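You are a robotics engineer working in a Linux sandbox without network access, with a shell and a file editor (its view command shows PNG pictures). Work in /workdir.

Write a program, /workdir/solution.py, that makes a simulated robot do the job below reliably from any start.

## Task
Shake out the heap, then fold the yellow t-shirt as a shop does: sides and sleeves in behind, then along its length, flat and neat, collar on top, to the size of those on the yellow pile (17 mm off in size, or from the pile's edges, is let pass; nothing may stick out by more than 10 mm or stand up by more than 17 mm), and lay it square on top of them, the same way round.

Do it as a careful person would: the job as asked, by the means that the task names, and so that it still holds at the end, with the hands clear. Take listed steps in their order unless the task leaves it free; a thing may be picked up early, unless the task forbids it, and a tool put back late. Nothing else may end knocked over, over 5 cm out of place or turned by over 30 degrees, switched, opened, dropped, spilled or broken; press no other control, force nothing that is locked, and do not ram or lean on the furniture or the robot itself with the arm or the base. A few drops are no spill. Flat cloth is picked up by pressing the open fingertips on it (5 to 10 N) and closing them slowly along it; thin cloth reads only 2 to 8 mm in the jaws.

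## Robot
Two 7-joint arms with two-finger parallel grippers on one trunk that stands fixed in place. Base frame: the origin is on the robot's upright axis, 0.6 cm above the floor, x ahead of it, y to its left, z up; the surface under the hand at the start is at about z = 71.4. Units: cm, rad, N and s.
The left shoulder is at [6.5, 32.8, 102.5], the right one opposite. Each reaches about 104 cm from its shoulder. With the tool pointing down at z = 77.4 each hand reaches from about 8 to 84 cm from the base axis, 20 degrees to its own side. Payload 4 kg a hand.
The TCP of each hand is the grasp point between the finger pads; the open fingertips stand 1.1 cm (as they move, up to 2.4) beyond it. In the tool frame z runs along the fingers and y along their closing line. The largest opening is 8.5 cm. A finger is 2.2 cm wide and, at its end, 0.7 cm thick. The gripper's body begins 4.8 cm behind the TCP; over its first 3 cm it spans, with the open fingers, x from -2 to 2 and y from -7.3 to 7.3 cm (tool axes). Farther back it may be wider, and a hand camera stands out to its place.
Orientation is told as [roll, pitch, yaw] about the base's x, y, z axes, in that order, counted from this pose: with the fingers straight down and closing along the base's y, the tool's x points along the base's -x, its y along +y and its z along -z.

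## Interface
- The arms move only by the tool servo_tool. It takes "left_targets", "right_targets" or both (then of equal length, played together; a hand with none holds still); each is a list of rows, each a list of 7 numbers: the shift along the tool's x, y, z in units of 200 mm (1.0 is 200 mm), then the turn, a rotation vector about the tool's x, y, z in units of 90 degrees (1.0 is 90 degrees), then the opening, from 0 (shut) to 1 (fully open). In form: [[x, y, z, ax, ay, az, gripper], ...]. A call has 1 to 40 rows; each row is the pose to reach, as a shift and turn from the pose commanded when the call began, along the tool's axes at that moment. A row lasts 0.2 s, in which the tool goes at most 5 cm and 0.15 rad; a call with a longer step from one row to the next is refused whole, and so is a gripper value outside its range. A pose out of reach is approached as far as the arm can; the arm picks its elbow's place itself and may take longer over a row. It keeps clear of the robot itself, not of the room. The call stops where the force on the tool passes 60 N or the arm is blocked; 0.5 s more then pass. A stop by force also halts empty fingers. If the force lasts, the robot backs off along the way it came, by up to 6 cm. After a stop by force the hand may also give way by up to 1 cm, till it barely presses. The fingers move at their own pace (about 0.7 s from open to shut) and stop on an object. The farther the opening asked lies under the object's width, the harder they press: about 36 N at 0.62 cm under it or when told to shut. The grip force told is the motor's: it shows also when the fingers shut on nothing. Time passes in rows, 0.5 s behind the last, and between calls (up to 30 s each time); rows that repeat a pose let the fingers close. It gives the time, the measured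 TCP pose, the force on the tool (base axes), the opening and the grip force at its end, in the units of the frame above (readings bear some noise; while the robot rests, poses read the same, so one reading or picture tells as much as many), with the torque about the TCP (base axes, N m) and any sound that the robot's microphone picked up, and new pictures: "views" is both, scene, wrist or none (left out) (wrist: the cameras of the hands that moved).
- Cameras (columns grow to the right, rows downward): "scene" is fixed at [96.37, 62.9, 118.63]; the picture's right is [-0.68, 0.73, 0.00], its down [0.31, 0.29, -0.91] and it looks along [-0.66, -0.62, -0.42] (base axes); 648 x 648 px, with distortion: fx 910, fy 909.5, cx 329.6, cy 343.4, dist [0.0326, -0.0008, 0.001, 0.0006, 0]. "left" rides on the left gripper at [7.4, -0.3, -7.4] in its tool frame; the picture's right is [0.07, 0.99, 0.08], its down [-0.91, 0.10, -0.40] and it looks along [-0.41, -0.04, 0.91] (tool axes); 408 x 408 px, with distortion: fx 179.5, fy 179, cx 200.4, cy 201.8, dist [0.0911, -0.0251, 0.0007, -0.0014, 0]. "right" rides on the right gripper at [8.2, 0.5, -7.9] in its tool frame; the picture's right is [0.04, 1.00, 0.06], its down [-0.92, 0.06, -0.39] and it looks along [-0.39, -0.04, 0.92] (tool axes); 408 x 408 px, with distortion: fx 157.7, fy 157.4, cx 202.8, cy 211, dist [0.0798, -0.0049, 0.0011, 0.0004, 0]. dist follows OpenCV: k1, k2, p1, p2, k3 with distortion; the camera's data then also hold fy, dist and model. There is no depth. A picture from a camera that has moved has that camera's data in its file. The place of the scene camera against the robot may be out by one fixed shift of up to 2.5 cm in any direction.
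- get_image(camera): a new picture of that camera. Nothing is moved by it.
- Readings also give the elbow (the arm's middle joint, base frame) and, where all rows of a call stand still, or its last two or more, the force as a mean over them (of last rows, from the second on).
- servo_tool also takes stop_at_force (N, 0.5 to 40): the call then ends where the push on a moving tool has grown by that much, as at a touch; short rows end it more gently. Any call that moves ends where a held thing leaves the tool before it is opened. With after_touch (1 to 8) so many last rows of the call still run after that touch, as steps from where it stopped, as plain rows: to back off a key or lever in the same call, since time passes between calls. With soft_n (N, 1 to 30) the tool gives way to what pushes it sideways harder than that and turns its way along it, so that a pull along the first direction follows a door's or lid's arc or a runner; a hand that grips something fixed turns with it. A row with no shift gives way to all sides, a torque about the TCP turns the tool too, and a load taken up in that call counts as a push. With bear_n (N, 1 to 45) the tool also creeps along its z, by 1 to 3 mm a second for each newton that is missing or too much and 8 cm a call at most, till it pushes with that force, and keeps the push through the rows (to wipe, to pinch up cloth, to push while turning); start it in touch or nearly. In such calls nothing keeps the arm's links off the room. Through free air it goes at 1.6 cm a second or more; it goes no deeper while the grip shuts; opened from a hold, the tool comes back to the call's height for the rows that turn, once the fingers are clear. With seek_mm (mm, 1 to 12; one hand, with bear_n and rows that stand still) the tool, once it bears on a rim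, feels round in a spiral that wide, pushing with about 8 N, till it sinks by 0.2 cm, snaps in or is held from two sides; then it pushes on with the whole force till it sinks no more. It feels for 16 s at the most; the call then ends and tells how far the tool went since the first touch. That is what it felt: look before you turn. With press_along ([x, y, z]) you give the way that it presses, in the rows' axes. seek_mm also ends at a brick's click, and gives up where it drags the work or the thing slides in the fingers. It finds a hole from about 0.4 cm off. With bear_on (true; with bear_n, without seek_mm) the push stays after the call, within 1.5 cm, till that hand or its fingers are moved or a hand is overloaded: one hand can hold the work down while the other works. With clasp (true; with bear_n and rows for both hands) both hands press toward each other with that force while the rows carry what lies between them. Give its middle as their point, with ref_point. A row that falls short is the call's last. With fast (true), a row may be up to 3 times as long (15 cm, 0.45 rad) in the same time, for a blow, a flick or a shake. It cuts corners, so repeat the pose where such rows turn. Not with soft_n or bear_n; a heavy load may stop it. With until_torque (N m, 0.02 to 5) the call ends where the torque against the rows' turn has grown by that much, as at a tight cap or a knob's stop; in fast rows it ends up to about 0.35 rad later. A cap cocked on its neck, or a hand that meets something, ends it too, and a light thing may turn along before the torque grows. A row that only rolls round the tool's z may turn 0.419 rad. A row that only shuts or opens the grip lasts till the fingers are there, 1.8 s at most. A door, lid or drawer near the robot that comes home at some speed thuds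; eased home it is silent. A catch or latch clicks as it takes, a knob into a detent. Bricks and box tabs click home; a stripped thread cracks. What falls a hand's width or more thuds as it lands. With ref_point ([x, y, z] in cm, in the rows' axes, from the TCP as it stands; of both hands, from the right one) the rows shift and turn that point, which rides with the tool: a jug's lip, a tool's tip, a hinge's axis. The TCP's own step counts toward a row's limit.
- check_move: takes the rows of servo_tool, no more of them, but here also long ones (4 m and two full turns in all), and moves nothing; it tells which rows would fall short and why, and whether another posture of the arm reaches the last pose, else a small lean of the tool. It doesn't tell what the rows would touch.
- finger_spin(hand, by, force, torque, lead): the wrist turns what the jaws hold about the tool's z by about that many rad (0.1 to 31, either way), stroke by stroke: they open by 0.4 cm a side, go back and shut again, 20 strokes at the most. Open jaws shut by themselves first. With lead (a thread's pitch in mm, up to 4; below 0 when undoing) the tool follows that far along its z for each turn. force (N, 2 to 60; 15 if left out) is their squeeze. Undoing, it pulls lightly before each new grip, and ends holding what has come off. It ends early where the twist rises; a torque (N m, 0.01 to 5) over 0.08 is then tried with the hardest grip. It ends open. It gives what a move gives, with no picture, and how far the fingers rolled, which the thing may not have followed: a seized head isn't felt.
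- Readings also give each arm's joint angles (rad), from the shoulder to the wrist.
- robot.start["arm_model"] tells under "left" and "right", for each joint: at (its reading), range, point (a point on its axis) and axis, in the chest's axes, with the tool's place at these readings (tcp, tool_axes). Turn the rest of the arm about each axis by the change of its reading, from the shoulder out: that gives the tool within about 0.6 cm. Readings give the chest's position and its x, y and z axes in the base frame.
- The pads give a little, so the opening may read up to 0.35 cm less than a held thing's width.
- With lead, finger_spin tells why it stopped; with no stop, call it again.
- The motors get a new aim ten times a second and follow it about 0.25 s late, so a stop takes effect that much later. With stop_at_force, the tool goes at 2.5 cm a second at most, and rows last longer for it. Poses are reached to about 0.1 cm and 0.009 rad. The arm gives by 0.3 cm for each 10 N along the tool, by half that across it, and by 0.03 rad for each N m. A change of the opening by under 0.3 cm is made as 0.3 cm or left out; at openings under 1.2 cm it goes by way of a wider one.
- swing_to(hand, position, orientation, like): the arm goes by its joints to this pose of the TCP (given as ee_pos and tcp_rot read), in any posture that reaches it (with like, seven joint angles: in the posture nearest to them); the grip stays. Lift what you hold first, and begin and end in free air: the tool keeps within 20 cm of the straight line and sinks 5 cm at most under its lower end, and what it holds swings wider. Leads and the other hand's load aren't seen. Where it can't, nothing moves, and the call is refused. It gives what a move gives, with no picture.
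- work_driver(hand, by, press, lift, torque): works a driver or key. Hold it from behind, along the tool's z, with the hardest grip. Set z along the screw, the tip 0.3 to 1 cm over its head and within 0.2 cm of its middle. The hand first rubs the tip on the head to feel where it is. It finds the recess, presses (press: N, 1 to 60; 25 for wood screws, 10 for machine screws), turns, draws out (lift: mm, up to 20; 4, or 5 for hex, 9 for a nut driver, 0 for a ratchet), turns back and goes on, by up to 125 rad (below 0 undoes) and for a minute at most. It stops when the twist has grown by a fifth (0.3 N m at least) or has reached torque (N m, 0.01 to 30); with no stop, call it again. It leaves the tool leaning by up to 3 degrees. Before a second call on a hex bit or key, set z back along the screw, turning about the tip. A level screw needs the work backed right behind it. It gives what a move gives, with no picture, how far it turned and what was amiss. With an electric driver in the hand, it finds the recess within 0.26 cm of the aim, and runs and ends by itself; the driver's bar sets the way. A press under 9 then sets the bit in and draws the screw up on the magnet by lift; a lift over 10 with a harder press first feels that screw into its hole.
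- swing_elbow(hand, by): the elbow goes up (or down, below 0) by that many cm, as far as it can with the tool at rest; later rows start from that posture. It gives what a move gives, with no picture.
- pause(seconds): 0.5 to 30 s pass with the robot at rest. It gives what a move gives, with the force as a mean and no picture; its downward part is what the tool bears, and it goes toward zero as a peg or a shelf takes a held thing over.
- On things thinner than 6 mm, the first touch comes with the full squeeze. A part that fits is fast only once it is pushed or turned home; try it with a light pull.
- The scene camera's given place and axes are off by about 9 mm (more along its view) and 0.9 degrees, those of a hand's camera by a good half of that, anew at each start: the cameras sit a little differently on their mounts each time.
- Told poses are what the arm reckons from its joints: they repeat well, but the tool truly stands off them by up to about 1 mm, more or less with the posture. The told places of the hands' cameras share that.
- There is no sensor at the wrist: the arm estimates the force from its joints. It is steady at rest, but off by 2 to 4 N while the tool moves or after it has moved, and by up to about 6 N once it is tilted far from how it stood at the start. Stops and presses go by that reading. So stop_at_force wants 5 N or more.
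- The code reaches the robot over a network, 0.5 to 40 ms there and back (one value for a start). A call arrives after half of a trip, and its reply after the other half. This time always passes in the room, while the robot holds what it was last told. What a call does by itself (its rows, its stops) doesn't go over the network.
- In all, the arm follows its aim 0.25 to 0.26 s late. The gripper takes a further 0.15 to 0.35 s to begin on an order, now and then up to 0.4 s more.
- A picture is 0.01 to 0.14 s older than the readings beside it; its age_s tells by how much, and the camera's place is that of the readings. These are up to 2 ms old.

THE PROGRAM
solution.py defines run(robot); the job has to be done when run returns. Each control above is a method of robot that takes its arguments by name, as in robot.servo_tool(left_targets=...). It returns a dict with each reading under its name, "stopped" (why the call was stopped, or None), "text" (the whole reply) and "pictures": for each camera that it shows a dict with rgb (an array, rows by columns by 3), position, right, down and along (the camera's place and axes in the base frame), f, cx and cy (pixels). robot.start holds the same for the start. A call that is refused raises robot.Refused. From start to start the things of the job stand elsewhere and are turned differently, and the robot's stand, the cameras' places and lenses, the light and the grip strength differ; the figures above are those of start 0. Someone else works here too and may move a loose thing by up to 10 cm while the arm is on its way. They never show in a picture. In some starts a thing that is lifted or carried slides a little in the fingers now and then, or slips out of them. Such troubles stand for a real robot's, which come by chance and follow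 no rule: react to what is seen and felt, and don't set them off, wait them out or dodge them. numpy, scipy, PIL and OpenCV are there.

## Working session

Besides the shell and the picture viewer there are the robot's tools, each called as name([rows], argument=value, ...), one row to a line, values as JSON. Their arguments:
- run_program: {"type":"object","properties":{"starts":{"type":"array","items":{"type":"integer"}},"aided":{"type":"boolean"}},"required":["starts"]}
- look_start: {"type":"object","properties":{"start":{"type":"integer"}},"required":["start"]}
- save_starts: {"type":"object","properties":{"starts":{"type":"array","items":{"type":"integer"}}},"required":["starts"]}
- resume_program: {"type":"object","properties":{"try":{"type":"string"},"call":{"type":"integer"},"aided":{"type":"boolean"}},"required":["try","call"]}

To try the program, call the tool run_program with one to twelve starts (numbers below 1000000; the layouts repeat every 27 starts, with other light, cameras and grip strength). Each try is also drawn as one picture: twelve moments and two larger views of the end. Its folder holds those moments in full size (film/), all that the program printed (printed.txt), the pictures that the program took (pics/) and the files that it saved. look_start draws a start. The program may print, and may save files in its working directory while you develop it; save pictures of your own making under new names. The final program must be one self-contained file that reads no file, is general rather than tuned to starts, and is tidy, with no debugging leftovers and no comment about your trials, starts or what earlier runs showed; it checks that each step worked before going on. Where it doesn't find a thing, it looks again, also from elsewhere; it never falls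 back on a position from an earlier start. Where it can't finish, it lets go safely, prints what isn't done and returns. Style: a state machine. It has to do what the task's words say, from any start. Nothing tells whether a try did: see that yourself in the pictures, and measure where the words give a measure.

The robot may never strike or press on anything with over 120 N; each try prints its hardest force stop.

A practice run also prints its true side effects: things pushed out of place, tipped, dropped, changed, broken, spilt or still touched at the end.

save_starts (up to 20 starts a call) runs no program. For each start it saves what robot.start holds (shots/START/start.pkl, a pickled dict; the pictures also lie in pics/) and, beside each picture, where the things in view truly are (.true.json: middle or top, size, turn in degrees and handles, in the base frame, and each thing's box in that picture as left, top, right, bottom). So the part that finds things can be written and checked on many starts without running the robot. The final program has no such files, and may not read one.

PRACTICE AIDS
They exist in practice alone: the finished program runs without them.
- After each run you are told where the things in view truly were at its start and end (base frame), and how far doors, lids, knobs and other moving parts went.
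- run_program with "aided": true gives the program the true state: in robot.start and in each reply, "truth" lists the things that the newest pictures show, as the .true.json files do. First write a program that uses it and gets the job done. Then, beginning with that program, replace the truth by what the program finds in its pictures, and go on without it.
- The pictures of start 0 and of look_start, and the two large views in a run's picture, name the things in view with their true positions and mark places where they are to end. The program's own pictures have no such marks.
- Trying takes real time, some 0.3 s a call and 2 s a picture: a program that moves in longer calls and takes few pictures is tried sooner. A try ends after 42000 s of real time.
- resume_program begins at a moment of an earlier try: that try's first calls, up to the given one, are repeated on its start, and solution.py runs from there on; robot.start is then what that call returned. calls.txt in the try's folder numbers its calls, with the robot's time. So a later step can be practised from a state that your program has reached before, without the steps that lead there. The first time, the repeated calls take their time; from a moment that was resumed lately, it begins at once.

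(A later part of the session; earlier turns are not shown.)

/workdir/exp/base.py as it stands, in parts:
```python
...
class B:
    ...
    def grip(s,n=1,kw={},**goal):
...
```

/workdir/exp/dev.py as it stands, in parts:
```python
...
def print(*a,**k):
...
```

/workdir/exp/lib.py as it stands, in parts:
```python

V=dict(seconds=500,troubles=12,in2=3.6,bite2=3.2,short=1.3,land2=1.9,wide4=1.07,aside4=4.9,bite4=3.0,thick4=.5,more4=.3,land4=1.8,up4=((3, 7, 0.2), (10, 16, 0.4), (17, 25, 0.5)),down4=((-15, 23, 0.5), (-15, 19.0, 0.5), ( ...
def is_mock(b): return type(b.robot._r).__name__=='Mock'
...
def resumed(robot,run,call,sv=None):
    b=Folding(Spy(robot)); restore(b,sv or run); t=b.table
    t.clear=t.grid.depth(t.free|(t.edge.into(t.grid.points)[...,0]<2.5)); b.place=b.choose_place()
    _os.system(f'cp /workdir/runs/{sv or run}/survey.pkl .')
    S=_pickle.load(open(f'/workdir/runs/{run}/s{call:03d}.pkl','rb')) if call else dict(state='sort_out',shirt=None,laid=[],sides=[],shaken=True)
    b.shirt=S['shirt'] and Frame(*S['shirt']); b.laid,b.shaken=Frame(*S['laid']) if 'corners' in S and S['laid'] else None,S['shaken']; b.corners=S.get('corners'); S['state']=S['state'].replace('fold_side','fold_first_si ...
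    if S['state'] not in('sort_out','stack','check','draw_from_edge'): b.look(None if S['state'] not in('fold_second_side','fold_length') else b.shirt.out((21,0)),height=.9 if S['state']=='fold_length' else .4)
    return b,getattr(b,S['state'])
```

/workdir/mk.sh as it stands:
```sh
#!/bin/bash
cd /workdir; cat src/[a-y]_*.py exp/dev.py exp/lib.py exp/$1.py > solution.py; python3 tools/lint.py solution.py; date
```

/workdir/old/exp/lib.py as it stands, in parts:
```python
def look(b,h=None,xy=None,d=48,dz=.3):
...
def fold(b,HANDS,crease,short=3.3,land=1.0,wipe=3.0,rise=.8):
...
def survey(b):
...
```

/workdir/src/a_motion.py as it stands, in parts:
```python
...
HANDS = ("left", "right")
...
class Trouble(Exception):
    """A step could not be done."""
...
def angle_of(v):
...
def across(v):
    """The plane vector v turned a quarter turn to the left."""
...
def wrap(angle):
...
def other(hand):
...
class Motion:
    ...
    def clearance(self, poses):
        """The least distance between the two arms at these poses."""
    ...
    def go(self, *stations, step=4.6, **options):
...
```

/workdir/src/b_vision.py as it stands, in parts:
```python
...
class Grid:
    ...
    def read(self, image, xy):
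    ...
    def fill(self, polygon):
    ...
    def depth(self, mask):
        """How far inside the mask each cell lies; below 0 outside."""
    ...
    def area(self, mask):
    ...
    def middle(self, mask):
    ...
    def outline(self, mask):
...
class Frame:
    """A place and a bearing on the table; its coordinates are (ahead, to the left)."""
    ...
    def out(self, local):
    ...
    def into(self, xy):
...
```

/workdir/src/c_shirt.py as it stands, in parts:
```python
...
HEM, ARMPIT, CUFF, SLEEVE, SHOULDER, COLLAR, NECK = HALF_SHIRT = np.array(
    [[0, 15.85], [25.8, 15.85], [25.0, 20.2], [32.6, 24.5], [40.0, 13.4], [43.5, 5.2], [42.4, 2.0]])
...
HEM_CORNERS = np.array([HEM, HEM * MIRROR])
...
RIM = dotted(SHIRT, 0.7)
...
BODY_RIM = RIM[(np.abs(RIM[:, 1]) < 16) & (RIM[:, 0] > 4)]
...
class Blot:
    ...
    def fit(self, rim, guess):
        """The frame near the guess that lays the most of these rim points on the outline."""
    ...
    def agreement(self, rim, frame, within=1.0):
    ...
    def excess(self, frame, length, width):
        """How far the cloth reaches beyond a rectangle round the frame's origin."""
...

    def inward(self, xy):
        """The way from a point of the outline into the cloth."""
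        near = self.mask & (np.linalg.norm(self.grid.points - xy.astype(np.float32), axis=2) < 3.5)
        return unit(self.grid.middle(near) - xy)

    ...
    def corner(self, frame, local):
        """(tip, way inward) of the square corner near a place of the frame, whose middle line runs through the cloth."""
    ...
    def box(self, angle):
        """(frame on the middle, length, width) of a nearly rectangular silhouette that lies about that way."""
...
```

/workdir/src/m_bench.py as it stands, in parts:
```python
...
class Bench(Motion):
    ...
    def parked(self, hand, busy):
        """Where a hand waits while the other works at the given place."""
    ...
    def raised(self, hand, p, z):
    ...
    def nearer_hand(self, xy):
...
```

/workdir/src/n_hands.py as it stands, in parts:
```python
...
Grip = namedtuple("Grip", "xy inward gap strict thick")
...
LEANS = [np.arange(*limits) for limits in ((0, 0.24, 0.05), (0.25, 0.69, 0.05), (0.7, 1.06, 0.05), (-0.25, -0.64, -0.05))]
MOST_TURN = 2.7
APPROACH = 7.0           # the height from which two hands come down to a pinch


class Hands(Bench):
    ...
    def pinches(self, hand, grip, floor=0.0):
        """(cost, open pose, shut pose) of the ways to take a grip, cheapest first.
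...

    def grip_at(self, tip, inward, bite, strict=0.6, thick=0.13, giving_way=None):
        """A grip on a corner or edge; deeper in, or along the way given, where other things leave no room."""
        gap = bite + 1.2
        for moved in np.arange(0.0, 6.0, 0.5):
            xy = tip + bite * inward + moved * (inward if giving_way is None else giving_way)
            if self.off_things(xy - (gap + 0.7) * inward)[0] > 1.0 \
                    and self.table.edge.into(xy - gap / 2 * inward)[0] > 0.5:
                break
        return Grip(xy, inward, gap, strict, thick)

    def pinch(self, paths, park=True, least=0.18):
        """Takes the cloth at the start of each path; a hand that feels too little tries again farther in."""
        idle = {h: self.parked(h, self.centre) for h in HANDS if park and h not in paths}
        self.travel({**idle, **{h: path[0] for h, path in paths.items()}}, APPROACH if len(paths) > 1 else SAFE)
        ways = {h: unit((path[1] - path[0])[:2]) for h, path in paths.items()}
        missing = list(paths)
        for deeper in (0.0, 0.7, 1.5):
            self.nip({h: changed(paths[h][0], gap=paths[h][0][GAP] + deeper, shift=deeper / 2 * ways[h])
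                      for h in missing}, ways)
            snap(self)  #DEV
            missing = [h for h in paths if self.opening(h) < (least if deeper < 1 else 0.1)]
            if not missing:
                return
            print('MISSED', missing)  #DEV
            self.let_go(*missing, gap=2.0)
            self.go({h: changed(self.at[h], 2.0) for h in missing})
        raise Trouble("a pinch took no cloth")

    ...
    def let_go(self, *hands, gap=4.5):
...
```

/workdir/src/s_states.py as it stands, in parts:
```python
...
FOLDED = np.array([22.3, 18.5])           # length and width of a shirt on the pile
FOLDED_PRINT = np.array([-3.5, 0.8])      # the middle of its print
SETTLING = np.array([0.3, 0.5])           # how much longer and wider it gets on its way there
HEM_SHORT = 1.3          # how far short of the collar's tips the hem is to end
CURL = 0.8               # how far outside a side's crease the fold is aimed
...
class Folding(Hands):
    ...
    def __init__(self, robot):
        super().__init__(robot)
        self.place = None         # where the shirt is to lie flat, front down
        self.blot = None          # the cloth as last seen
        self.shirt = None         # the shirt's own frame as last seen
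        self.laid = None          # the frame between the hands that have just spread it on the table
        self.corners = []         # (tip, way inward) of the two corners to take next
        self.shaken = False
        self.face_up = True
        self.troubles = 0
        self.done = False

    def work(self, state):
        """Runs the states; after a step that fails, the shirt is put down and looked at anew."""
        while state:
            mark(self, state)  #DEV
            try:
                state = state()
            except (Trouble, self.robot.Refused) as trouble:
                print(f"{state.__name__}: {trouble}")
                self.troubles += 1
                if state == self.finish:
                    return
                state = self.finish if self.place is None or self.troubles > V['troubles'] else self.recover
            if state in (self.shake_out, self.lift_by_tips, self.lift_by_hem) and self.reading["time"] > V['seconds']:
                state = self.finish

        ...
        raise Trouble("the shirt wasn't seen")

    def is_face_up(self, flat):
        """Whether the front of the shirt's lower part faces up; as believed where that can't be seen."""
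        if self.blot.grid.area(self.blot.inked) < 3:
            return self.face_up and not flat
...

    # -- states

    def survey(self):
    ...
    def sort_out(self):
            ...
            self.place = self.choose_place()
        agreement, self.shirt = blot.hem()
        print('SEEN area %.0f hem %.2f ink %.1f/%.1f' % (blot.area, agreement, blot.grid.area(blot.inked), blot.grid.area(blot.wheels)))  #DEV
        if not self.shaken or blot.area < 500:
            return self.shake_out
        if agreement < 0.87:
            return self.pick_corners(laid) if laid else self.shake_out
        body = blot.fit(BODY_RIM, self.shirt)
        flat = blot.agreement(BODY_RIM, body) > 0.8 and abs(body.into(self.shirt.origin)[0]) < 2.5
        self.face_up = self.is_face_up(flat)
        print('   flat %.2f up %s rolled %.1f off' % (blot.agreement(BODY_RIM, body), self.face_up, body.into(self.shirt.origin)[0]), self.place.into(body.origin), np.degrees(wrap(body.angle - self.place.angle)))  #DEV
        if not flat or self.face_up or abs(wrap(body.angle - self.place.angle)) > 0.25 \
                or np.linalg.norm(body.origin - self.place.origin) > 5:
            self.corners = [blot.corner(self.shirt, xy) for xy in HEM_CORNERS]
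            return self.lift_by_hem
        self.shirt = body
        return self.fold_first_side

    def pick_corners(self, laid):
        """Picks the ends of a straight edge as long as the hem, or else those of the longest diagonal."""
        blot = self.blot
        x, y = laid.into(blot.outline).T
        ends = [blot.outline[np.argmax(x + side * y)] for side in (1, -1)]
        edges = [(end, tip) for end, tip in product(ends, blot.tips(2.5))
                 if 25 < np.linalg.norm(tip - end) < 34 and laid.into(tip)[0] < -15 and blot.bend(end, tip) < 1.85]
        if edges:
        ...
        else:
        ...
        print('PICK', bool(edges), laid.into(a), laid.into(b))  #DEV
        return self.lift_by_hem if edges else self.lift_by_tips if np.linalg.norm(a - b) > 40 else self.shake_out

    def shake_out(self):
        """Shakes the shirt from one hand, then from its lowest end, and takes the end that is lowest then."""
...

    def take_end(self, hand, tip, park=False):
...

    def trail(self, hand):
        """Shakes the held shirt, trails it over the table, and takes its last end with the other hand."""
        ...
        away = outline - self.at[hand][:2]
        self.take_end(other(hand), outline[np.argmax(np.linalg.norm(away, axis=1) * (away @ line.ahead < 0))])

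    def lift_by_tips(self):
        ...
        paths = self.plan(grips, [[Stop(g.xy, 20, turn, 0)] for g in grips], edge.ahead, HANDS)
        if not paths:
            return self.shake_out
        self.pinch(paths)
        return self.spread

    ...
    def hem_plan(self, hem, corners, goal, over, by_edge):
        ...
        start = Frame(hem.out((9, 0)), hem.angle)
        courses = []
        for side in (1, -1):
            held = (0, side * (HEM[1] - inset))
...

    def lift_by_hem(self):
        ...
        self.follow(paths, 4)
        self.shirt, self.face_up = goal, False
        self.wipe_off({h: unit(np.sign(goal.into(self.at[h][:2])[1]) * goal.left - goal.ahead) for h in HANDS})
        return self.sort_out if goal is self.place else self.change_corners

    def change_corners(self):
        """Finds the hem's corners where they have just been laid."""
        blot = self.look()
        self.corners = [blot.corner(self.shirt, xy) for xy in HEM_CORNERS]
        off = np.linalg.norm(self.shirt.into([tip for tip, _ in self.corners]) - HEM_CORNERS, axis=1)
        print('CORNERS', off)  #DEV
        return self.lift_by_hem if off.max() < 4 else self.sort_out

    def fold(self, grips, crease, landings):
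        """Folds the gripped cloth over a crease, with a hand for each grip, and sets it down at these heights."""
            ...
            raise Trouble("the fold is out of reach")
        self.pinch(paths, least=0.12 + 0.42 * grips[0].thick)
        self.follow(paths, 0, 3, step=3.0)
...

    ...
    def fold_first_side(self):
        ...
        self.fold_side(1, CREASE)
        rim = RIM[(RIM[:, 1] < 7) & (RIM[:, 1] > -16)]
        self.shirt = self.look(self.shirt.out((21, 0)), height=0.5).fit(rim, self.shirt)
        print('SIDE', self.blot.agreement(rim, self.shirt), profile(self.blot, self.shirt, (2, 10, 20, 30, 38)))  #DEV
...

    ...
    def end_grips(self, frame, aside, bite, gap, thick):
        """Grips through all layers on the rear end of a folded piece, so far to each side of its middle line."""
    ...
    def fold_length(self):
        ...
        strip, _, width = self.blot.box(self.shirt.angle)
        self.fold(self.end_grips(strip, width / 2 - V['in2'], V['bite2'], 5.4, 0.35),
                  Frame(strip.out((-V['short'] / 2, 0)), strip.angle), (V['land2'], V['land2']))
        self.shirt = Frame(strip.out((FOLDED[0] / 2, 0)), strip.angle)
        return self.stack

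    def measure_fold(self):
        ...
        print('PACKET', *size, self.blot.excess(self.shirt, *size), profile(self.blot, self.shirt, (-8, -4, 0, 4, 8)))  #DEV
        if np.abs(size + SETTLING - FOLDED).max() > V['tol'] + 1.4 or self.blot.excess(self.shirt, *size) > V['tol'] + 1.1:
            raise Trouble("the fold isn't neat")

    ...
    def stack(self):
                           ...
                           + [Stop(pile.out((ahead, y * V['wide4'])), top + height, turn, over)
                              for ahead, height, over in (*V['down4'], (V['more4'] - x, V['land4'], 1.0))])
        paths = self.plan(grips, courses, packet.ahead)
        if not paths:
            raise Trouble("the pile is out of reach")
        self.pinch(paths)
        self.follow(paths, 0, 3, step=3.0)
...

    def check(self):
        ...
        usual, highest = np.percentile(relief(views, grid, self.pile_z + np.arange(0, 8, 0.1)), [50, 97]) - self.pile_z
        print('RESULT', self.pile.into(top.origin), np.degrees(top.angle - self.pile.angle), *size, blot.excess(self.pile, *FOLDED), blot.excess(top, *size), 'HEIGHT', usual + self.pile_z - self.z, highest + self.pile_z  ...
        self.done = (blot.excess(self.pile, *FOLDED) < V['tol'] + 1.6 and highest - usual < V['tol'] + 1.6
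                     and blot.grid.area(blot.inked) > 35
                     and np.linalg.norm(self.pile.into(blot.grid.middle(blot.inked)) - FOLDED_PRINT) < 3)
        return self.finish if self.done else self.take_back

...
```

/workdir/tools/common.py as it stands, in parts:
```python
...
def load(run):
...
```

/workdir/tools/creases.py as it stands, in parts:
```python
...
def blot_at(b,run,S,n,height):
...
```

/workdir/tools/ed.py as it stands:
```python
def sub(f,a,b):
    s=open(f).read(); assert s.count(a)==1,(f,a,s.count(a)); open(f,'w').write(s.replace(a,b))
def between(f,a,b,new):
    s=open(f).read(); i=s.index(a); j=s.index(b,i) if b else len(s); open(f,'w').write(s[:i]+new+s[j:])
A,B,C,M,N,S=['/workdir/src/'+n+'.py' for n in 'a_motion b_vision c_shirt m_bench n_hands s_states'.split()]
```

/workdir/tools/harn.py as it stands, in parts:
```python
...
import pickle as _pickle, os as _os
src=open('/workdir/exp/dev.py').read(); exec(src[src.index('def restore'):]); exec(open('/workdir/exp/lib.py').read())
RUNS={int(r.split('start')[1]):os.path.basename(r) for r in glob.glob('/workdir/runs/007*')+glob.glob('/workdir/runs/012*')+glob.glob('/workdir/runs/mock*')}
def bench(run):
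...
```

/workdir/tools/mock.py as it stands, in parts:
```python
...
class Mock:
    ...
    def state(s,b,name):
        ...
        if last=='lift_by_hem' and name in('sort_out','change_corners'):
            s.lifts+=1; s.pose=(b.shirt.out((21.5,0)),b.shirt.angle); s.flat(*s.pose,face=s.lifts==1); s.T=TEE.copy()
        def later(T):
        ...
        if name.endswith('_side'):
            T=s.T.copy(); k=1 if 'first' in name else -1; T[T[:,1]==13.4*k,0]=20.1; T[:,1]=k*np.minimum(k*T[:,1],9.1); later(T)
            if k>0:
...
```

View /workdir/view/a.png

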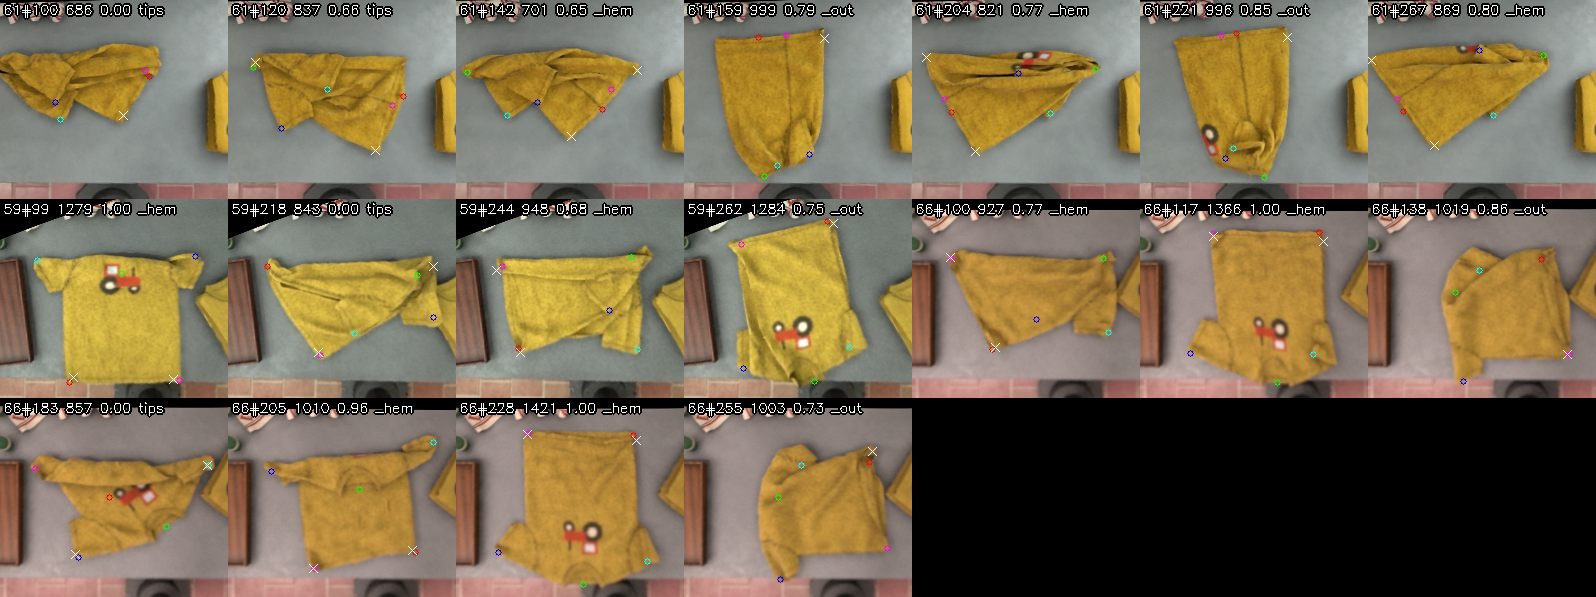

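```bash
cd /workdir && cat > /tmp/e3.py <<'EOF'
exec(open('/workdir/tools/ed.py').read())
sub(S,'''        self.shaken = False
        self.face_up = True
''','''        self.shaken = False
        self.hem_lays = 0         # how often it has been laid by its hem since it was last shaken out
        self.face_up = True
''')
sub(S,"if state in (self.shake_out, self.lift_by_tips, self.lift_by_hem) and self.reading[\"time\"] > V['seconds']:",
 "if state in (self.pick_up, self.pick_up_by_seam, self.lift_by_tips) and self.reading[\"time\"] > V['seconds']:")
sub(S,'''    # -- states
''','''    def showing(self, rim):
        """These points of the shirt's rim as they show from above, where the collar droops over the edge."""
        drooping = np.maximum(-3.0 - self.table.edge.into(self.shirt.out(rim))[:, 0], 0)
        return rim - np.outer(drooping, (1, 0))

    def find_laid_hem(self, laid):
        """Tells whether the hem's corners show about where they have just been laid."""
        self.shirt = laid
        for _ in range(2):
            (a, _), (b, _) = self.corners = [self.blot.corner(self.shirt, xy) for xy in HEM_CORNERS]
            self.shirt = Frame((a + b) / 2, angle_of(across(b - a)))
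        return np.linalg.norm(laid.into([a, b]) - HEM_CORNERS, axis=1).max() < 9 and 24 < np.linalg.norm(a - b) < 36

    # -- states
''')
between(S,"        agreement, self.shirt = blot.hem()","    def pick_corners",'''        agreement, self.shirt = blot.hem()
        print('SEEN area %.0f hem %.2f ink %.1f/%.1f' % (blot.area, agreement, blot.grid.area(blot.inked), blot.grid.area(blot.wheels)))  #DEV
        if not self.shaken or blot.area < 500:
            return self.pick_up
        if laid is self.place and blot.area < 1120:
            return self.pick_up_by_seam if self.find_laid_hem(laid) else self.pick_up
        if agreement < 0.87:
            if laid is not self.place:
                return self.pick_corners(laid) if laid else self.pick_up
            self.face_up = self.is_face_up(True)
            return self.lift_by_hem if self.find_laid_hem(laid) else self.pick_up
        rim = self.showing(BODY_RIM)
        body = blot.fit(rim, self.shirt)
        flat = blot.agreement(rim, body) > 0.8 and abs(body.into(self.shirt.origin)[0]) < 2.5
        self.face_up = self.is_face_up(flat)
        print('   flat %.2f up %s rolled %.1f off' % (blot.agreement(rim, body), self.face_up, body.into(self.shirt.origin)[0]), self.place.into(body.origin), np.degrees(wrap(body.angle - self.place.angle)))  #DEV
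        if not flat or self.face_up or abs(wrap(body.angle - self.place.angle)) > 0.25 \\
                or np.linalg.norm(body.origin - self.place.origin) > 5:
            self.corners = [blot.corner(self.shirt, xy) for xy in HEM_CORNERS]
            return self.lift_by_hem
        self.shirt = body
        return self.fold_first_side

''')
sub(S,"if np.linalg.norm(a - b) > 40 else self.shake_out","if np.linalg.norm(a - b) > 40 else self.pick_up")
between(S,"    def shake_out(self):","    def trail(",'''    def pick_up(self):
        """Takes the shirt with one hand by the end that stands out most."""
        blot = self.blot
        tip = blot.outline[np.argmax(np.linalg.norm(blot.outline - blot.middle, axis=1)
                                     + 3 * np.minimum(self.table.grid.read(self.table.room, blot.outline), 6))]
        self.take(self.nearer_hand(tip), self.grip_at(tip, blot.inward(tip), 3.0, strict=0.3))
        return self.shake_out

    def pick_up_by_seam(self):
        """Takes the upper side seam of a shirt that lies flattened the wrong way, with its seams in the middle."""
        xy = self.shirt.out((5, 0))
        self.take(self.nearer_hand(xy), Grip(xy + 2 * self.shirt.left, self.shirt.left, 4.5, 0.3, 0.0))
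        return self.shake_out

    def take(self, hand, grip, park=True):
        for _, p, shut in self.pinches(hand, grip):
            if park or self.clearance({hand: p}) > 2:
                return self.pinch({hand: [p, shut]}, grip.thick, park)
        raise Trouble("the shirt can't be reached")

    def shake_out(self):
        """Shakes the shirt from one hand, then from its lowest end, and takes the end that is lowest then."""
        hand = max(HANDS, key=self.holds)
        self.trail(hand)
        self.let_go(hand)
        self.go({hand: self.parked(hand, self.centre),
                 other(hand): self.raised(other(hand), self.at[other(hand)], self.z + 20)}, step=9)
        self.trail(other(hand))
        self.shaken, self.hem_lays = True, 0
        return self.spread

''')
sub(S,'''        self.take_end(other(hand), outline[np.argmax(np.linalg.norm(away, axis=1) * (away @ line.ahead < 0))])
''','''        tip = outline[np.argmax(np.linalg.norm(away, axis=1) * (away @ line.ahead < 0))]
        self.take(other(hand), self.grip_at(tip, self.blot.inward(tip), 3.0, strict=0.3), park=False)
''')
sub(S,'''        if not paths:
            return self.shake_out
        self.pinch(paths)
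        return self.spread''','''        if not paths:
            return self.pick_up
        self.pinch(paths)
        return self.spread''')
sub(S,'''        if not paths:
            return self.shake_out
''','''        self.hem_lays += 1
        if not paths or self.hem_lays > 6:
            return self.pick_up
''')
sub(S,"        self.shirt, self.face_up = goal, False\n","        self.laid, self.face_up = goal, False\n")
between(S,"    def change_corners(self):","    def fold(self",'''    def change_corners(self):
        """Finds the corners of the hem that has been laid sideways, for the hands to take them the other way."""
        laid, self.laid = self.laid, None
        self.look()
        return self.lift_by_hem if self.find_laid_hem(laid) else self.sort_out

''')
sub(S,"# the frame between the hands that have just spread it on the table","# the frame between the hands that have just laid it on the table")
sub(S,"self.pinch(paths, least=0.12 + 0.42 * grips[0].thick)","self.pinch(paths, grips[0].thick)")
sub(N,"def pinch(self, paths, park=True, least=0.18):","def pinch(self, paths, thick=FLAT_THICKNESS, park=True):")
sub(N,"(least if deeper < 1 else 0.1)","(0.125 + 0.42 * thick if deeper < 1 else 0.1)")
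sub(N,"strict=0.6, thick=0.13,","strict=0.6, thick=FLAT_THICKNESS,")
sub(N,"MOST_TURN = 2.7\n","MOST_TURN = 2.7\nFLAT_THICKNESS = 0.13    # of the unfolded shirt under a fingertip\n")
sub(S,'''        rim = RIM[(RIM[:, 1] < 7) & (RIM[:, 1] > -16)]
''','''        rim = self.showing(RIM[(RIM[:, 1] < 6.5) & (RIM[:, 1] > -16)])
''')
sub(S,'''        self.fold(self.end_grips(strip, width / 2 - V['in2'], V['bite2'], 5.4, 0.35),
                  Frame(strip.out((-V['short'] / 2, 0)), strip.angle), (V['land2'], V['land2']))
''','''        grips = self.end_grips(strip, width / 2 - V['in2'], V['bite2'], 5.4, 0.35)
        hem = strip.into([grip.xy for grip in grips])[:, 0].mean() - V['bite2']
        self.fold(grips, Frame(strip.out((hem + (COLLAR[0] - V['short']) / 2, 0)), strip.angle), (V['land2'], V['land2']))
''')
sub(S,'''        if np.abs(size + SETTLING - FOLDED).max() > V['tol'] + 1.4 or self.blot.excess(self.shirt, *size) > V['tol'] + 1.1:''',
'''        if np.any(np.abs(size - PACKET) > V['tol'] + PACKET_LEEWAY) or self.blot.excess(self.shirt, *size) > V['tol'] + 1.2:''')
sub(S,"SETTLING = np.array([0.3, 0.5])           # how much longer and wider it gets on its way there\n",
"PACKET = np.array([21.3, 17.7])           # its size as it shows before it is laid there\nPACKET_LEEWAY = np.array([2.2, 1.8])\n")
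sub(S,"(V['more4'] - x, V['land4'], 1.0)","(V['end4'] + rear - x, V['land4'], 1.0)")
sub(S,"        courses = []\n        for grip in grips:","        rear, courses = packet.into([grip.xy for grip in grips])[:, 0].mean(), []\n        for grip in grips:")
sub(S,'''            raise Trouble("the pile is out of reach")
        self.pinch(paths)''','''            raise Trouble("the pile is out of reach")
        self.pinch(paths, grips[0].thick)''')
sub(S,"blot.excess(top, *size), 'HEIGHT'","blot.excess(top, *size), blot.step(top), 'HEIGHT'")
sub(S,'''                     and blot.grid.area(blot.inked) > 35
''','''                     and blot.step(top) < V['tol'] + 0.8 and blot.grid.area(blot.inked) > 35
''')
sub(C,'''    def inward(self, xy):''','''    def step(self, frame):
        """How deep the flanks of a folded piece are notched, as beside a corner that sticks out."""
        x, y = frame.into(self.outline).T
        hull = self.grid.depth(self.grid.fill(self.grid.hull(self.mask)))
        return float(self.grid.read(hull, self.outline)[(x < 8) & (np.abs(y) > 6)].max(initial=0))

    def inward(self, xy):''')
L='/workdir/exp/lib.py'
sub(L,"more4=.3","end4=8.1"); sub(L,"short=1.3","short=1.5")
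sub(L,"    if S['state'] not in('sort_out'","    if b.laid and np.allclose(b.laid.origin,b.place.origin): b.laid=b.place\n    if S['state'] not in('sort_out'")
EOF
python3 /tmp/e3.py; cat > /tmp/h.py <<'EOF'
exec(open('/workdir/tools/creases.py').read().split("if __name__")[0])
for f in sorted(glob.glob('/workdir/runs/023*/log.txt')):
    run=f.split('/')[-2]; S=survey(run); b=None
    for n in re.findall(r'STATE fold_length (\d+)',open(f).read()):
        n=int(n); b=b or bench(run); F=Frame(*pickle.load(open(f'/workdir/runs/{run}/s{n:03d}.pkl','rb'))['shirt']); b.blot,v=blot_at(b,run,S,n,.9)
        st,L,W=b.blot.box(F.angle); g=b.end_grips(st,W/2-3.6,3.2,5.4,.35); hem=st.into([x.xy for x in g])[:,0]-3.2
        print(run,'%.1f'%L,hem,'crease %.2f (was -0.65)'%(hem.mean()+(43.5-1.5)/2))
for run,n,turn in(('023_start59',262,0),('023_start61',159,0),('023_start61',221,0)):
    b=bench(run); b.blot,v=blot_at(b,run,survey(run),n,.3); print(run,b.find_laid_hem(b.place),b.place.into([c[0] for c in b.corners]).ravel())
EOF
python3 /tmp/h.py; ./mk.sh f2; time OMP_NUM_THREADS=1 python3 tools/mock.py $(seq 0 26)
```

```text
023_start54 44.1 [-22.07 -21.07] crease -0.57 (was -0.65)
023_start55 45.2 [-19.16 -22.58] crease 0.13 (was -0.65)
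023_start55 44.0 [-21.67 -21.77] crease -0.72 (was -0.65)
023_start56 43.7 [-21.47 -21.27] crease -0.37 (was -0.65)
023_start57 43.2 [-21.07 -20.77] crease 0.08 (was -0.65)
023_start59 44.1 [-21.87 -21.87] crease -0.87 (was -0.65)
023_start60 44.6 [-21.87 -21.97] crease -0.92 (was -0.65)
023_start64 44.0 [-21.67 -21.77] crease -0.72 (was -0.65)
023_start64 44.5 [-21.67 -22.07] crease -0.87 (was -0.65)
023_start67 44.1 [-21.47 -21.47] crease -0.47 (was -0.65)
023_start74 43.4 [-21.27 -20.87] crease -0.07 (was -0.65)
023_start75 43.3 [-21.57 -21.47] crease -0.52 (was -0.65)
023_start59 True [ -3.28  15.01  -2.79 -15.29]
023_start61 True [ -2.47  10.36   0.5  -19.58]
023_start61 True [ -2.66  12.16   0.82 -18.68]
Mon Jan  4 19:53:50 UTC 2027
0 t=649 cpu=55 finish 55 0.47 20 0.47 20 0.97 20 0.54 20 1.72 20 1.44 20 1.44 20 1.44 20 0.47 20 0.47 20 0.97 20 0.54 20 0.97 20 0.54 20 1.72 20 1.44 20 1.44 20 0.47 20 0.47 20 0.97 20 0.54 20 1.72 20 1.44 20 1.44 20 1.44 20
1 t=640 cpu=53 finish 54 0.49 20 0.49 20 0.61 20 0.52 20 1.09 20 1.11 20 1.11 20 1.11 20 0.49 20 0.49 20 0.61 20 0.52 20 1.09 20 1.11 20 1.11 20 1.11 20 0.49 20 0.49 20 0.61 20 0.52 20 1.09 20 1.11 20 1.11 20 1.11 20
2 t=644 cpu=28 finish 54 0.46 20 0.46 20 0.51 20 0.60 20 0.69 20 0.81 20 0.78 20 0.81 20 0.46 20 0.46 20 0.51 20 0.60 20 0.69 20 0.81 20 0.81 20 0.81 20 0.46 20 0.46 20 0.51 20 0.60 20 0.69 20 0.81 20 0.81 20 0.81 20
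3 t=637 cpu=30 finish 54 0.46 20 0.46 20 0.68 20 0.55 20 1.34 20 1.36 20 1.36 20 1.36 20 0.46 20 0.46 20 0.68 20 0.55 20 1.34 20 1.36 20 1.36 20 1.36 20 0.46 20 0.46 20 0.68 20 0.55 20 1.34 20 1.36 20 1.36 20 1.36 20
4 t=633 cpu=30 finish 54 0.46 20 0.46 20 0.52 20 0.56 20 0.97 20 0.77 20 0.76 20 0.76 20 0.46 20 0.46 20 0.52 20 0.56 20 0.97 20 0.77 20 0.76 20 0.76 20 0.46 20 0.46 20 0.52 20 0.56 20 0.97 20 0.76 20 0.76 20 0.76 20
5 t=626 cpu=43 finish 66 0.46 20 0.46 20 1.14 20 0.46 20 1.14 20 0.46 20 1.14 20 0.46 20 1.14 20 0.46 20 1.14 20 0.46 20 0.46 20 0.46 20 1.14 20 0.46 20 1.14 20 0.46 20 1.14 20 0.46 20 1.14 20 0.46 20 1.14 20 0.46 20 0.46 20 0.46 20 1.14 20 0.46 20 1
6 t=635 cpu=38 finish 58 0.48 20 0.48 20 0.60 20 0.53 20 0.60 20 0.53 20 1.26 20 1.11 20 1.11 20 0.48 20 0.48 20 0.60 20 0.53 20 0.60 20 0.53 20 1.32 20 1.07 20 1.07 20 0.48 20 0.48 20 0.60 20 0.52 20 0.60 20 0.53 20 0.60 20 0.53 20 1.32 20 1.07 20
7 t=629 cpu=34 finish 54 0.47 20 0.47 20 0.56 20 0.51 20 1.24 20 1.06 20 1.06 20 1.06 20 0.47 20 0.47 20 0.56 20 0.51 20 1.24 20 1.06 20 1.06 20 1.06 20 0.47 20 0.47 20 0.56 20 0.51 20 1.24 20 1.06 20 1.06 20 1.06 20
8 t=632 cpu=40 finish 57 0.47 20 0.47 20 0.59 20 0.56 20 0.59 20 0.56 20 3.88 20 3.76 20 3.76 20 0.47 20 0.47 20 0.59 20 0.56 20 0.59 20 0.56 20 3.89 20 3.76 20 3.76 20 0.47 20 0.47 20 0.59 20 0.56 20 0.59 20 0.56 20 3.89 20 3.76 20 3.76 20
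9 t=618 cpu=44 finish 62 0.45 20 0.45 20 0.59 20 0.53 20 1.36 20 1.07 20 1.07 20 1.07 20 0.45 20 0.45 20 0.59 20 0.52 20 0.59 20 0.52 20 0.59 20 0.52 20 0.59 20 0.52 20 0.59 20 0.52 20 0.45 20 0.45 20 0.59 20 0.52 20 0.59 20 0.52 20 0.59 20 0.52 20 0
10 t=648 cpu=34 finish 54 0.47 20 0.46 20 0.52 20 0.54 20 1.33 20 1.03 20 1.03 20 1.03 20 0.46 20 0.46 20 0.52 20 0.55 20 1.32 20 1.04 20 1.03 20 1.03 20 0.46 20 0.46 20 0.52 20 0.55 20 1.32 20 1.03 20 1.03 20 1.03 20
11 t=640 cpu=36 finish 54 0.45 20 0.45 20 0.53 20 0.53 20 1.65 20 1.29 20 1.08 20 1.08 20 0.45 20 0.45 20 0.53 20 0.53 20 1.65 20 1.29 20 1.08 20 1.08 20 0.45 20 0.45 20 0.53 20 0.53 20 1.09 20 1.08 20 1.08 20 1.29 20
12 t=618 cpu=49 finish 66 0.47 20 0.47 20 0.52 20 0.59 20 0.52 20 0.59 20 0.52 20 0.59 20 0.52 20 0.59 20 0.52 20 0.59 20 0.47 20 0.47 20 0.52 20 0.59 20 0.52 20 0.59 20 0.52 20 0.59 20 0.52 20 0.59 20 0.52 20 0.59 20 0.47 20 0.47 20 0.52 20 0.59 20 
13 t=633 cpu=34 finish 54 0.45 20 0.45 20 0.52 20 0.61 20 2.82 20 1.74 20 1.74 20 1.74 20 0.45 20 0.45 20 0.52 20 0.61 20 2.82 20 1.74 20 1.74 20 1.73 20 0.45 20 0.45 20 0.52 20 0.61 20 2.82 20 1.74 20 1.74 20 1.74 20
14 t=640 cpu=35 finish 54 0.46 20 0.46 20 0.58 20 0.56 20 4.02 20 3.89 20 3.90 20 3.90 20 0.46 20 0.46 20 0.58 20 0.56 20 4.02 20 3.89 20 3.90 20 3.90 20 0.46 20 0.46 20 0.58 20 0.56 20 4.01 20 3.89 20 3.89 20 3.89 20
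15 t=645 cpu=36 finish 54 0.46 20 0.46 20 0.51 20 0.58 20 0.78 20 0.70 20 0.78 20 0.78 20 0.46 20 0.46 20 0.51 20 0.58 20 0.78 20 0.78 20 0.70 20 0.70 20 0.46 20 0.46 20 0.51 20 0.58 20 0.70 20 0.78 20 0.78 20 0.78 20
16 t=616 cpu=58 finish 66 0.46 20 0.46 20 0.84 20 0.56 20 0.84 20 0.55 20 0.84 20 0.56 20 0.84 20 0.56 20 0.84 20 0.56 20 0.46 20 0.46 20 0.84 20 0.56 20 0.84 20 0.55 20 0.84 20 0.56 20 0.84 20 0.56 20 0.84 20 0.56 20 0.46 20 0.46 20 0.84 20 0.56 20 
17 t=583 cpu=108 finish 54 0.44 20 0.44 20 0.52 20 0.57 20 0.52 20 0.54 20 0.52 20 0.53 20 0.52 20 0.54 20 0.52 20 0.54 20 0.45 20 0.45 20 0.52 20 0.58 20 0.52 20 0.54 20 0.52 20 0.54 20 0.52 20 0.54 20 0.52 20 0.54 20 0.45 20 0.44 20 0.52 20 0.58 20
18 t=635 cpu=34 finish 54 0.46 20 0.46 20 0.51 20 0.56 20 0.76 20 0.77 20 0.77 20 0.77 20 0.46 20 0.46 20 0.51 20 0.56 20 0.76 20 0.77 20 0.77 20 0.77 20 0.46 20 0.46 20 0.51 20 0.56 20 0.76 20 0.77 20 0.77 20 0.77 20
19 t=623 cpu=55 finish 66 0.46 20 0.46 20 0.85 20 0.58 20 0.85 20 0.58 20 0.85 20 0.58 20 0.85 20 0.58 20 0.85 20 0.58 20 0.46 20 0.46 20 0.85 20 0.58 20 0.85 20 0.58 20 0.85 20 0.58 20 0.85 20 0.58 20 0.85 20 0.58 20 0.46 20 0.46 20 0.85 20 0.58 20 
20 t=654 cpu=34 finish 54 0.46 20 0.46 20 0.52 20 0.58 20 0.78 20 0.78 20 0.78 20 0.78 20 0.46 20 0.46 20 0.52 20 0.58 20 0.78 20 0.78 20 0.78 20 0.78 20 0.46 20 0.46 20 0.52 20 0.58 20 0.78 20 0.78 20 0.78 20 0.78 20
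21 t=642 cpu=34 finish 54 0.47 20 0.47 20 0.52 20 0.59 20 3.38 20 2.59 20 2.52 20 2.52 20 0.47 20 0.47 20 0.52 20 0.59 20 3.38 20 2.59 20 2.52 20 2.52 20 0.47 20 0.47 20 0.52 20 0.59 20 3.38 20 2.51 20 2.59 20 2.59 20
22 t=617 cpu=47 finish 66 0.44 20 0.44 20 0.51 20 0.53 20 0.51 20 0.53 20 0.51 20 0.53 20 0.51 20 0.53 20 0.51 20 0.53 20 0.44 20 0.44 20 0.51 20 0.53 20 0.51 20 0.53 20 0.51 20 0.53 20 0.51 20 0.53 20 0.51 20 0.53 20 0.44 20 0.44 20 0.51 20 0.53 20 
23 t=619 cpu=35 finish 54 0.46 20 0.46 20 2.01 20 0.46 20 3.10 20 2.81 20 2.81 20 2.81 20 0.46 20 0.46 20 2.01 20 0.46 20 3.09 20 2.81 20 2.81 20 2.81 20 0.46 20 0.46 20 2.01 20 0.46 20 3.10 20 2.81 20 2.81 20 2.81 20
24 t=628 cpu=39 finish 54 0.46 20 0.46 20 0.84 20 0.58 20 2.30 20 2.30 20 2.30 20 2.30 20 0.46 20 0.46 20 0.84 20 0.58 20 2.47 20 2.31 20 2.31 20 2.31 20 0.46 20 0.46 20 0.84 20 0.58 20 2.47 20 2.31 20 2.31 20 2.31 20
25 t=623 cpu=46 finish 54 0.47 20 0.47 20 2.18 20 0.47 20 2.18 20 0.86 20 2.18 20 0.74 20 2.99 20 2.80 20 0.47 20 0.47 20 2.18 20 0.47 20 2.18 20 0.85 20 3.58 20 2.80 20 2.80 20 0.47 20 0.47 20 2.18 20 0.47 20 2.18 20 0.85 20 3.58 20 2.80 20 2.80 20
26 t=652 cpu=35 finish 54 0.46 20 0.46 20 0.63 20 0.54 20 1.38 20 1.11 20 1.41 20 1.29 20 0.46 20 0.46 20 0.63 20 0.54 20 1.38 20 1.11 20 1.11 20 1.29 20 0.46 20 0.46 20 0.63 20 0.54 20 1.38 20 1.11 20 1.11 20 1.29 20
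real	9m38.493s
user	17m55.881s
sys	0m13.726s
```

```bash
cd /workdir && sed -i 's/s.pose=(b.shirt.out((21.5,0)),b.shirt.angle)/s.pose=(b.laid.out((21.5,0)),b.laid.angle)/; s/np.minimum(k\*T\[:,1\],9.1)/np.minimum(k*T[:,1],8.7)/' tools/mock.py && sed -i 's/short=1.5/short=1.7/' exp/lib.py && ./mk.sh f2; time OMP_NUM_THREADS=1 timeout 500 python3 tools/mock.py $(seq 0 26)
```

```text
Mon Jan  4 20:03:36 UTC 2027
0 t=292 cpu=12 finish 18 0.47 20 0.94 20 1.43 20 0.94 20 0.63 20 1.54 20 1.31 20 0.69 20
1 t=281 cpu=11 finish 18 0.49 20 0.61 20 1.89 20 0.61 20 0.78 20 1.08 20 1.22 20 0.68 20
2 t=288 cpu=11 finish 18 0.46 20 0.51 20 2.68 20 0.51 20 0.48 20 2.13 20 1.47 20 0.73 20
3 t=277 cpu=11 finish 18 0.46 20 0.64 20 1.28 20 0.68 20 0.68 20 1.66 20 1.28 20 0.68 20
4 t=276 cpu=12 finish 18 0.46 20 0.52 20 1.85 20 0.52 20 0.50 20 1.89 20 1.27 20 0.68 20
5 t=281 cpu=11 finish 18 0.46 20 1.14 20 6.65 20 1.14 20 0.45 20 1.20 20 4.58 20 1.19 20
    reach right t=237.3 [44.48 -9.09 75.08 -1.93  0.26  0.24  2.5 ] 34.2 [ 0.49  0.63  0.    2.21  1.06 -0.1  -3.49]
6 t=286 cpu=11 finish 18 0.48 20 0.60 20 2.29 20 0.60 20 0.65 20 1.58 20 1.49 20 0.68 20
7 t=278 cpu=12 finish 18 0.47 20 0.56 20 1.90 20 0.56 20 0.64 20 1.43 20 1.21 20 0.68 20
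8 t=277 cpu=12 finish 18 0.47 20 0.59 20 1.86 20 0.59 20 0.52 20 2.77 20 1.38 20 0.69 20
9 t=272 cpu=12 finish 18 0.45 20 0.60 20 0.86 20 0.60 20 0.57 20 1.68 20 1.02 20 0.68 20
10 t=284 cpu=12 finish 18 0.47 20 0.52 20 2.03 20 0.52 20 0.51 20 1.43 20 1.37 20 0.68 20
11 t=284 cpu=12 finish 18 0.45 20 0.59 20 1.13 20 0.59 20 0.55 20 1.97 20 0.96 20 0.67 20
12 t=294 cpu=11 finish 18 0.47 20 0.52 20 2.91 20 0.52 20 0.40 20 2.12 20 1.92 20 0.81 20
13 t=282 cpu=11 finish 18 0.46 20 0.52 20 1.64 20 0.52 20 0.38 20 2.77 20 1.18 20 0.71 20
14 t=287 cpu=11 finish 18 0.46 20 0.58 20 1.55 20 0.59 20 0.50 20 2.47 20 1.17 20 0.68 20
15 t=281 cpu=11 finish 18 0.46 20 0.51 20 2.66 20 0.51 20 0.39 20 2.10 20 1.61 20 0.73 20
16 t=272 cpu=13 finish 18 0.46 20 0.84 20 0.85 20 0.84 20 0.52 20 1.59 20 1.02 20 0.68 20
17 t=277 cpu=12 finish 18 0.44 20 0.52 20 1.25 20 0.52 20 0.52 20 1.94 20 0.94 20 0.68 20
18 t=270 cpu=11 finish 18 0.46 20 0.51 20 2.22 20 0.51 20 0.46 20 1.89 20 1.43 20 0.69 20
19 t=282 cpu=12 finish 18 0.46 20 0.85 20 1.53 20 0.85 20 0.64 20 2.18 20 1.37 20 0.69 20
20 t=291 cpu=10 finish 18 0.46 20 0.52 20 2.67 20 0.52 20 0.39 20 2.99 20 1.45 20 0.77 20
21 t=295 cpu=10 finish 18 0.47 20 0.52 20 3.42 20 0.52 20 0.40 20 2.02 20 1.62 20 0.77 20
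22 t=269 cpu=11 finish 18 0.44 20 0.51 20 0.86 20 0.51 20 0.48 20 1.72 20 1.03 20 0.67 20
23 t=273 cpu=12 finish 18 0.46 20 2.01 20 1.15 20 2.01 20 0.60 20 2.00 20 1.34 20 0.69 20
24 t=274 cpu=11 finish 18 0.46 20 0.84 20 1.08 20 0.84 20 0.53 20 2.17 20 1.37 20 0.69 20
25 t=279 cpu=10 finish 18 0.47 20 2.18 20 1.22 20 2.18 20 0.62 20 1.94 20 1.44 20 0.69 20
26 t=284 cpu=10 finish 18 0.46 20 0.63 20 1.49 20 0.63 20 0.79 20 1.17 20 1.32 20 0.77 20
real	2m39.265s
user	4m56.101s
sys	0m8.563s
```

```bash
cd /workdir && grep -E "^(PLAN|centre|STATE fold)" /tmp/mock/5/log.txt | cut -c1-300; grep -E "^(centre)" runs/023_start59/log.txt; sed -i 's/s\*4.7/s*4.5/' tools/wring.py; OMP_NUM_THREADS=1 python3 tools/wring.py ' -2,-1,0,1' 5,12,15,20,21
```

```text
centre [ 66.8  -19.68] [23.01  1.46] z 72.59850063468443 pile [ 43.83 -45.71] -5.0265974236179956 76.22501716642591 place [39.5   1.96] 0.0
PLAN 0.46 20 ('left', array([61.09,  5.71, 72.56,  0.13,  0.  , -0.03]), array([ 0.92,  0.06, -0.58]), array([ 1.7 ,  0.69, -0.45])) ('right', array([ 42.8 , -17.97,  72.56,   1.44,   0.03,  -0.  ]), array([0.92, 0.14, 0.18]), array([ 0.4 , -0.01,  0.03]))
PLAN 1.14 20 ('right', array([ 82.02, -13.03,  73.1 ,   2.42,   0.35,  -0.36]), array([ 1.52,  0.09, -0.18]), array([ 0.92, -0.23, -0.39])) ('left', array([59.67,  6.33, 72.56, -0.2 , -0.01, -0.03]), array([-1.62,  0.08, -0.27]), array([-1.7 ,  0.69, -0.44]))
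PLAN 6.65 20 ('right', array([ 70.97, -40.93,  72.56,   0.4 ,  -0.01,   0.03]), array([-0.59,  0.11,  0.06]), array([-1.25,  0.63,  0.58])) ('left', array([ 89.05, -16.07,  73.42,  -0.65,   0.65,  -0.54]), array([-1.64,  0.73, -0.61]), array([-2.29,  0.42, -0.27]))
PLAN 1.14 20 ('right', array([ 81.9 , -13.15,  73.1 ,   2.42,   0.35,  -0.36]), array([ 1.52,  0.09, -0.18]), array([ 0.92, -0.23, -0.39])) ('left', array([59.73,  6.07, 72.56, -0.2 , -0.01, -0.03]), array([-1.62,  0.08, -0.27]), array([-1.7 ,  0.69, -0.44]))
STATE fold_first_side 131
PLAN 0.45 20 ('right', array([ 70.27, -40.52,  72.7 ,  -0.3 ,   0.25,  -0.05]), array([-0.63,  0.  ,  0.  ]), array([-0.95,  0.12, -0.22])) ('left', array([ 40.87, -28.79,  72.5 ,  -0.54,   0.02,   0.03]), array([-0.63,  0.05, -0.1 ]), array([-0.72, -0.02, -0.02]))
STATE fold_second_side 142
PLAN 1.20 20 ('right', array([ 87.84, -15.92,  73.03,  -0.48,   0.47,  -0.28]), array([-0.7 ,  0.36, -0.3 ]), array([-0.92,  0.35, -0.42])) ('left', array([69.02,  8.81, 72.77, -0.46,  0.21, -0.14]), array([-0.7 ,  0.15, -0.13]), array([-0.95,  0.17, -0.19]))
STATE fold_length 153
PLAN 4.58 20 ('right', array([ 76.23, -33.42,  72.42,  -2.51,  -0.04,   0.05]), array([-2.22,  0.21,  0.28]), array([-1.93,  0.26,  0.24])) ('left', array([ 83.16, -22.09,  73.36,  -0.88,   0.49,  -0.7 ]), array([-1.35, -0.01, -0.43]), array([-1.82, -0.21, -0.28]))
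PLAN 1.19 20 ('right', array([ 60.23, -18.41,  72.92,  -1.73,  -0.06,   0.26]), array([-2.07,  0.21,  0.29]), array([-1.86,  0.03,  0.33])) ('left', array([ 66.02, -11.03,  73.08,   1.47,  -0.14,  -0.39]), array([ 0.92, -0.4 , -0.52]), array([ 0.93, -0.16, -0.38]))
centre [ 66.86 -20.02] [22.83  1.23] z 72.59400364451434 pile [ 43.83 -45.71] -5.031314105924106 76.51286760770704 place [42.    5.73] 11.459155902616475
 5 || 95 s20 r a 17 l15 w  9   7 l a 62 l57 w 44  17 || 94 s20 r a 17 l15 w  9   7 l a 62 l55 w 42  14 || 93 s20 r a 32 l15 w 17   7 l a 62 l49 w 36   8 || 92 s20 r a 17 l15 w  9   7 l a 62 l46 w 34   6
12 || 97 s20 r a 62 l52 w 41   9 l a 17 l15 w  9   7 || 96 s20 r a 62 l49 w 38   7 l a 17 l15 w  9   7 || 95 s20 r a 47 l55 w 29   3 l a 17 l15 w  9   7 || 94 s20 r a 47 l52 w 26   3 l a 17 l 4 w  5  20
15 || 97 s20 r a 62 l55 w 44  12 l a 17 l 4 w  5  20 || 96 s20 r a 62 l52 w 41  10 l a 17 l 4 w  5  20 || 95 s20 r a 62 l49 w 38   7 l a 17 l15 w  9   7 || 94 s20 r a 47 l55 w 29   3 l a 17 l 4 w  5  19
20 || 98 s20 r a 62 l55 w 44  11 l a 17 l15 w  9   7 || 97 s20 r a 62 l52 w 41   9 l a 17 l 4 w  5  20 || 96 s20 r a 47 l57 w 32   3 l a  2 l 4 w 20  22 || 95 s20 r a 47 l55 w 29   3 l a 17 l 4 w  5  20
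21 || 96 s20 r a 62 l49 w 38   8 l a 17 l15 w  9   7 || 95 s20 r a 47 l55 w 29   3 l a 17 l15 w  9   7 || 94 s20 r a 47 l52 w 26   3 l a 17 l 4 w  5  20 || 94 s20 r a 47 l49 w 23   3 l a 17 l15 w  9   7
```

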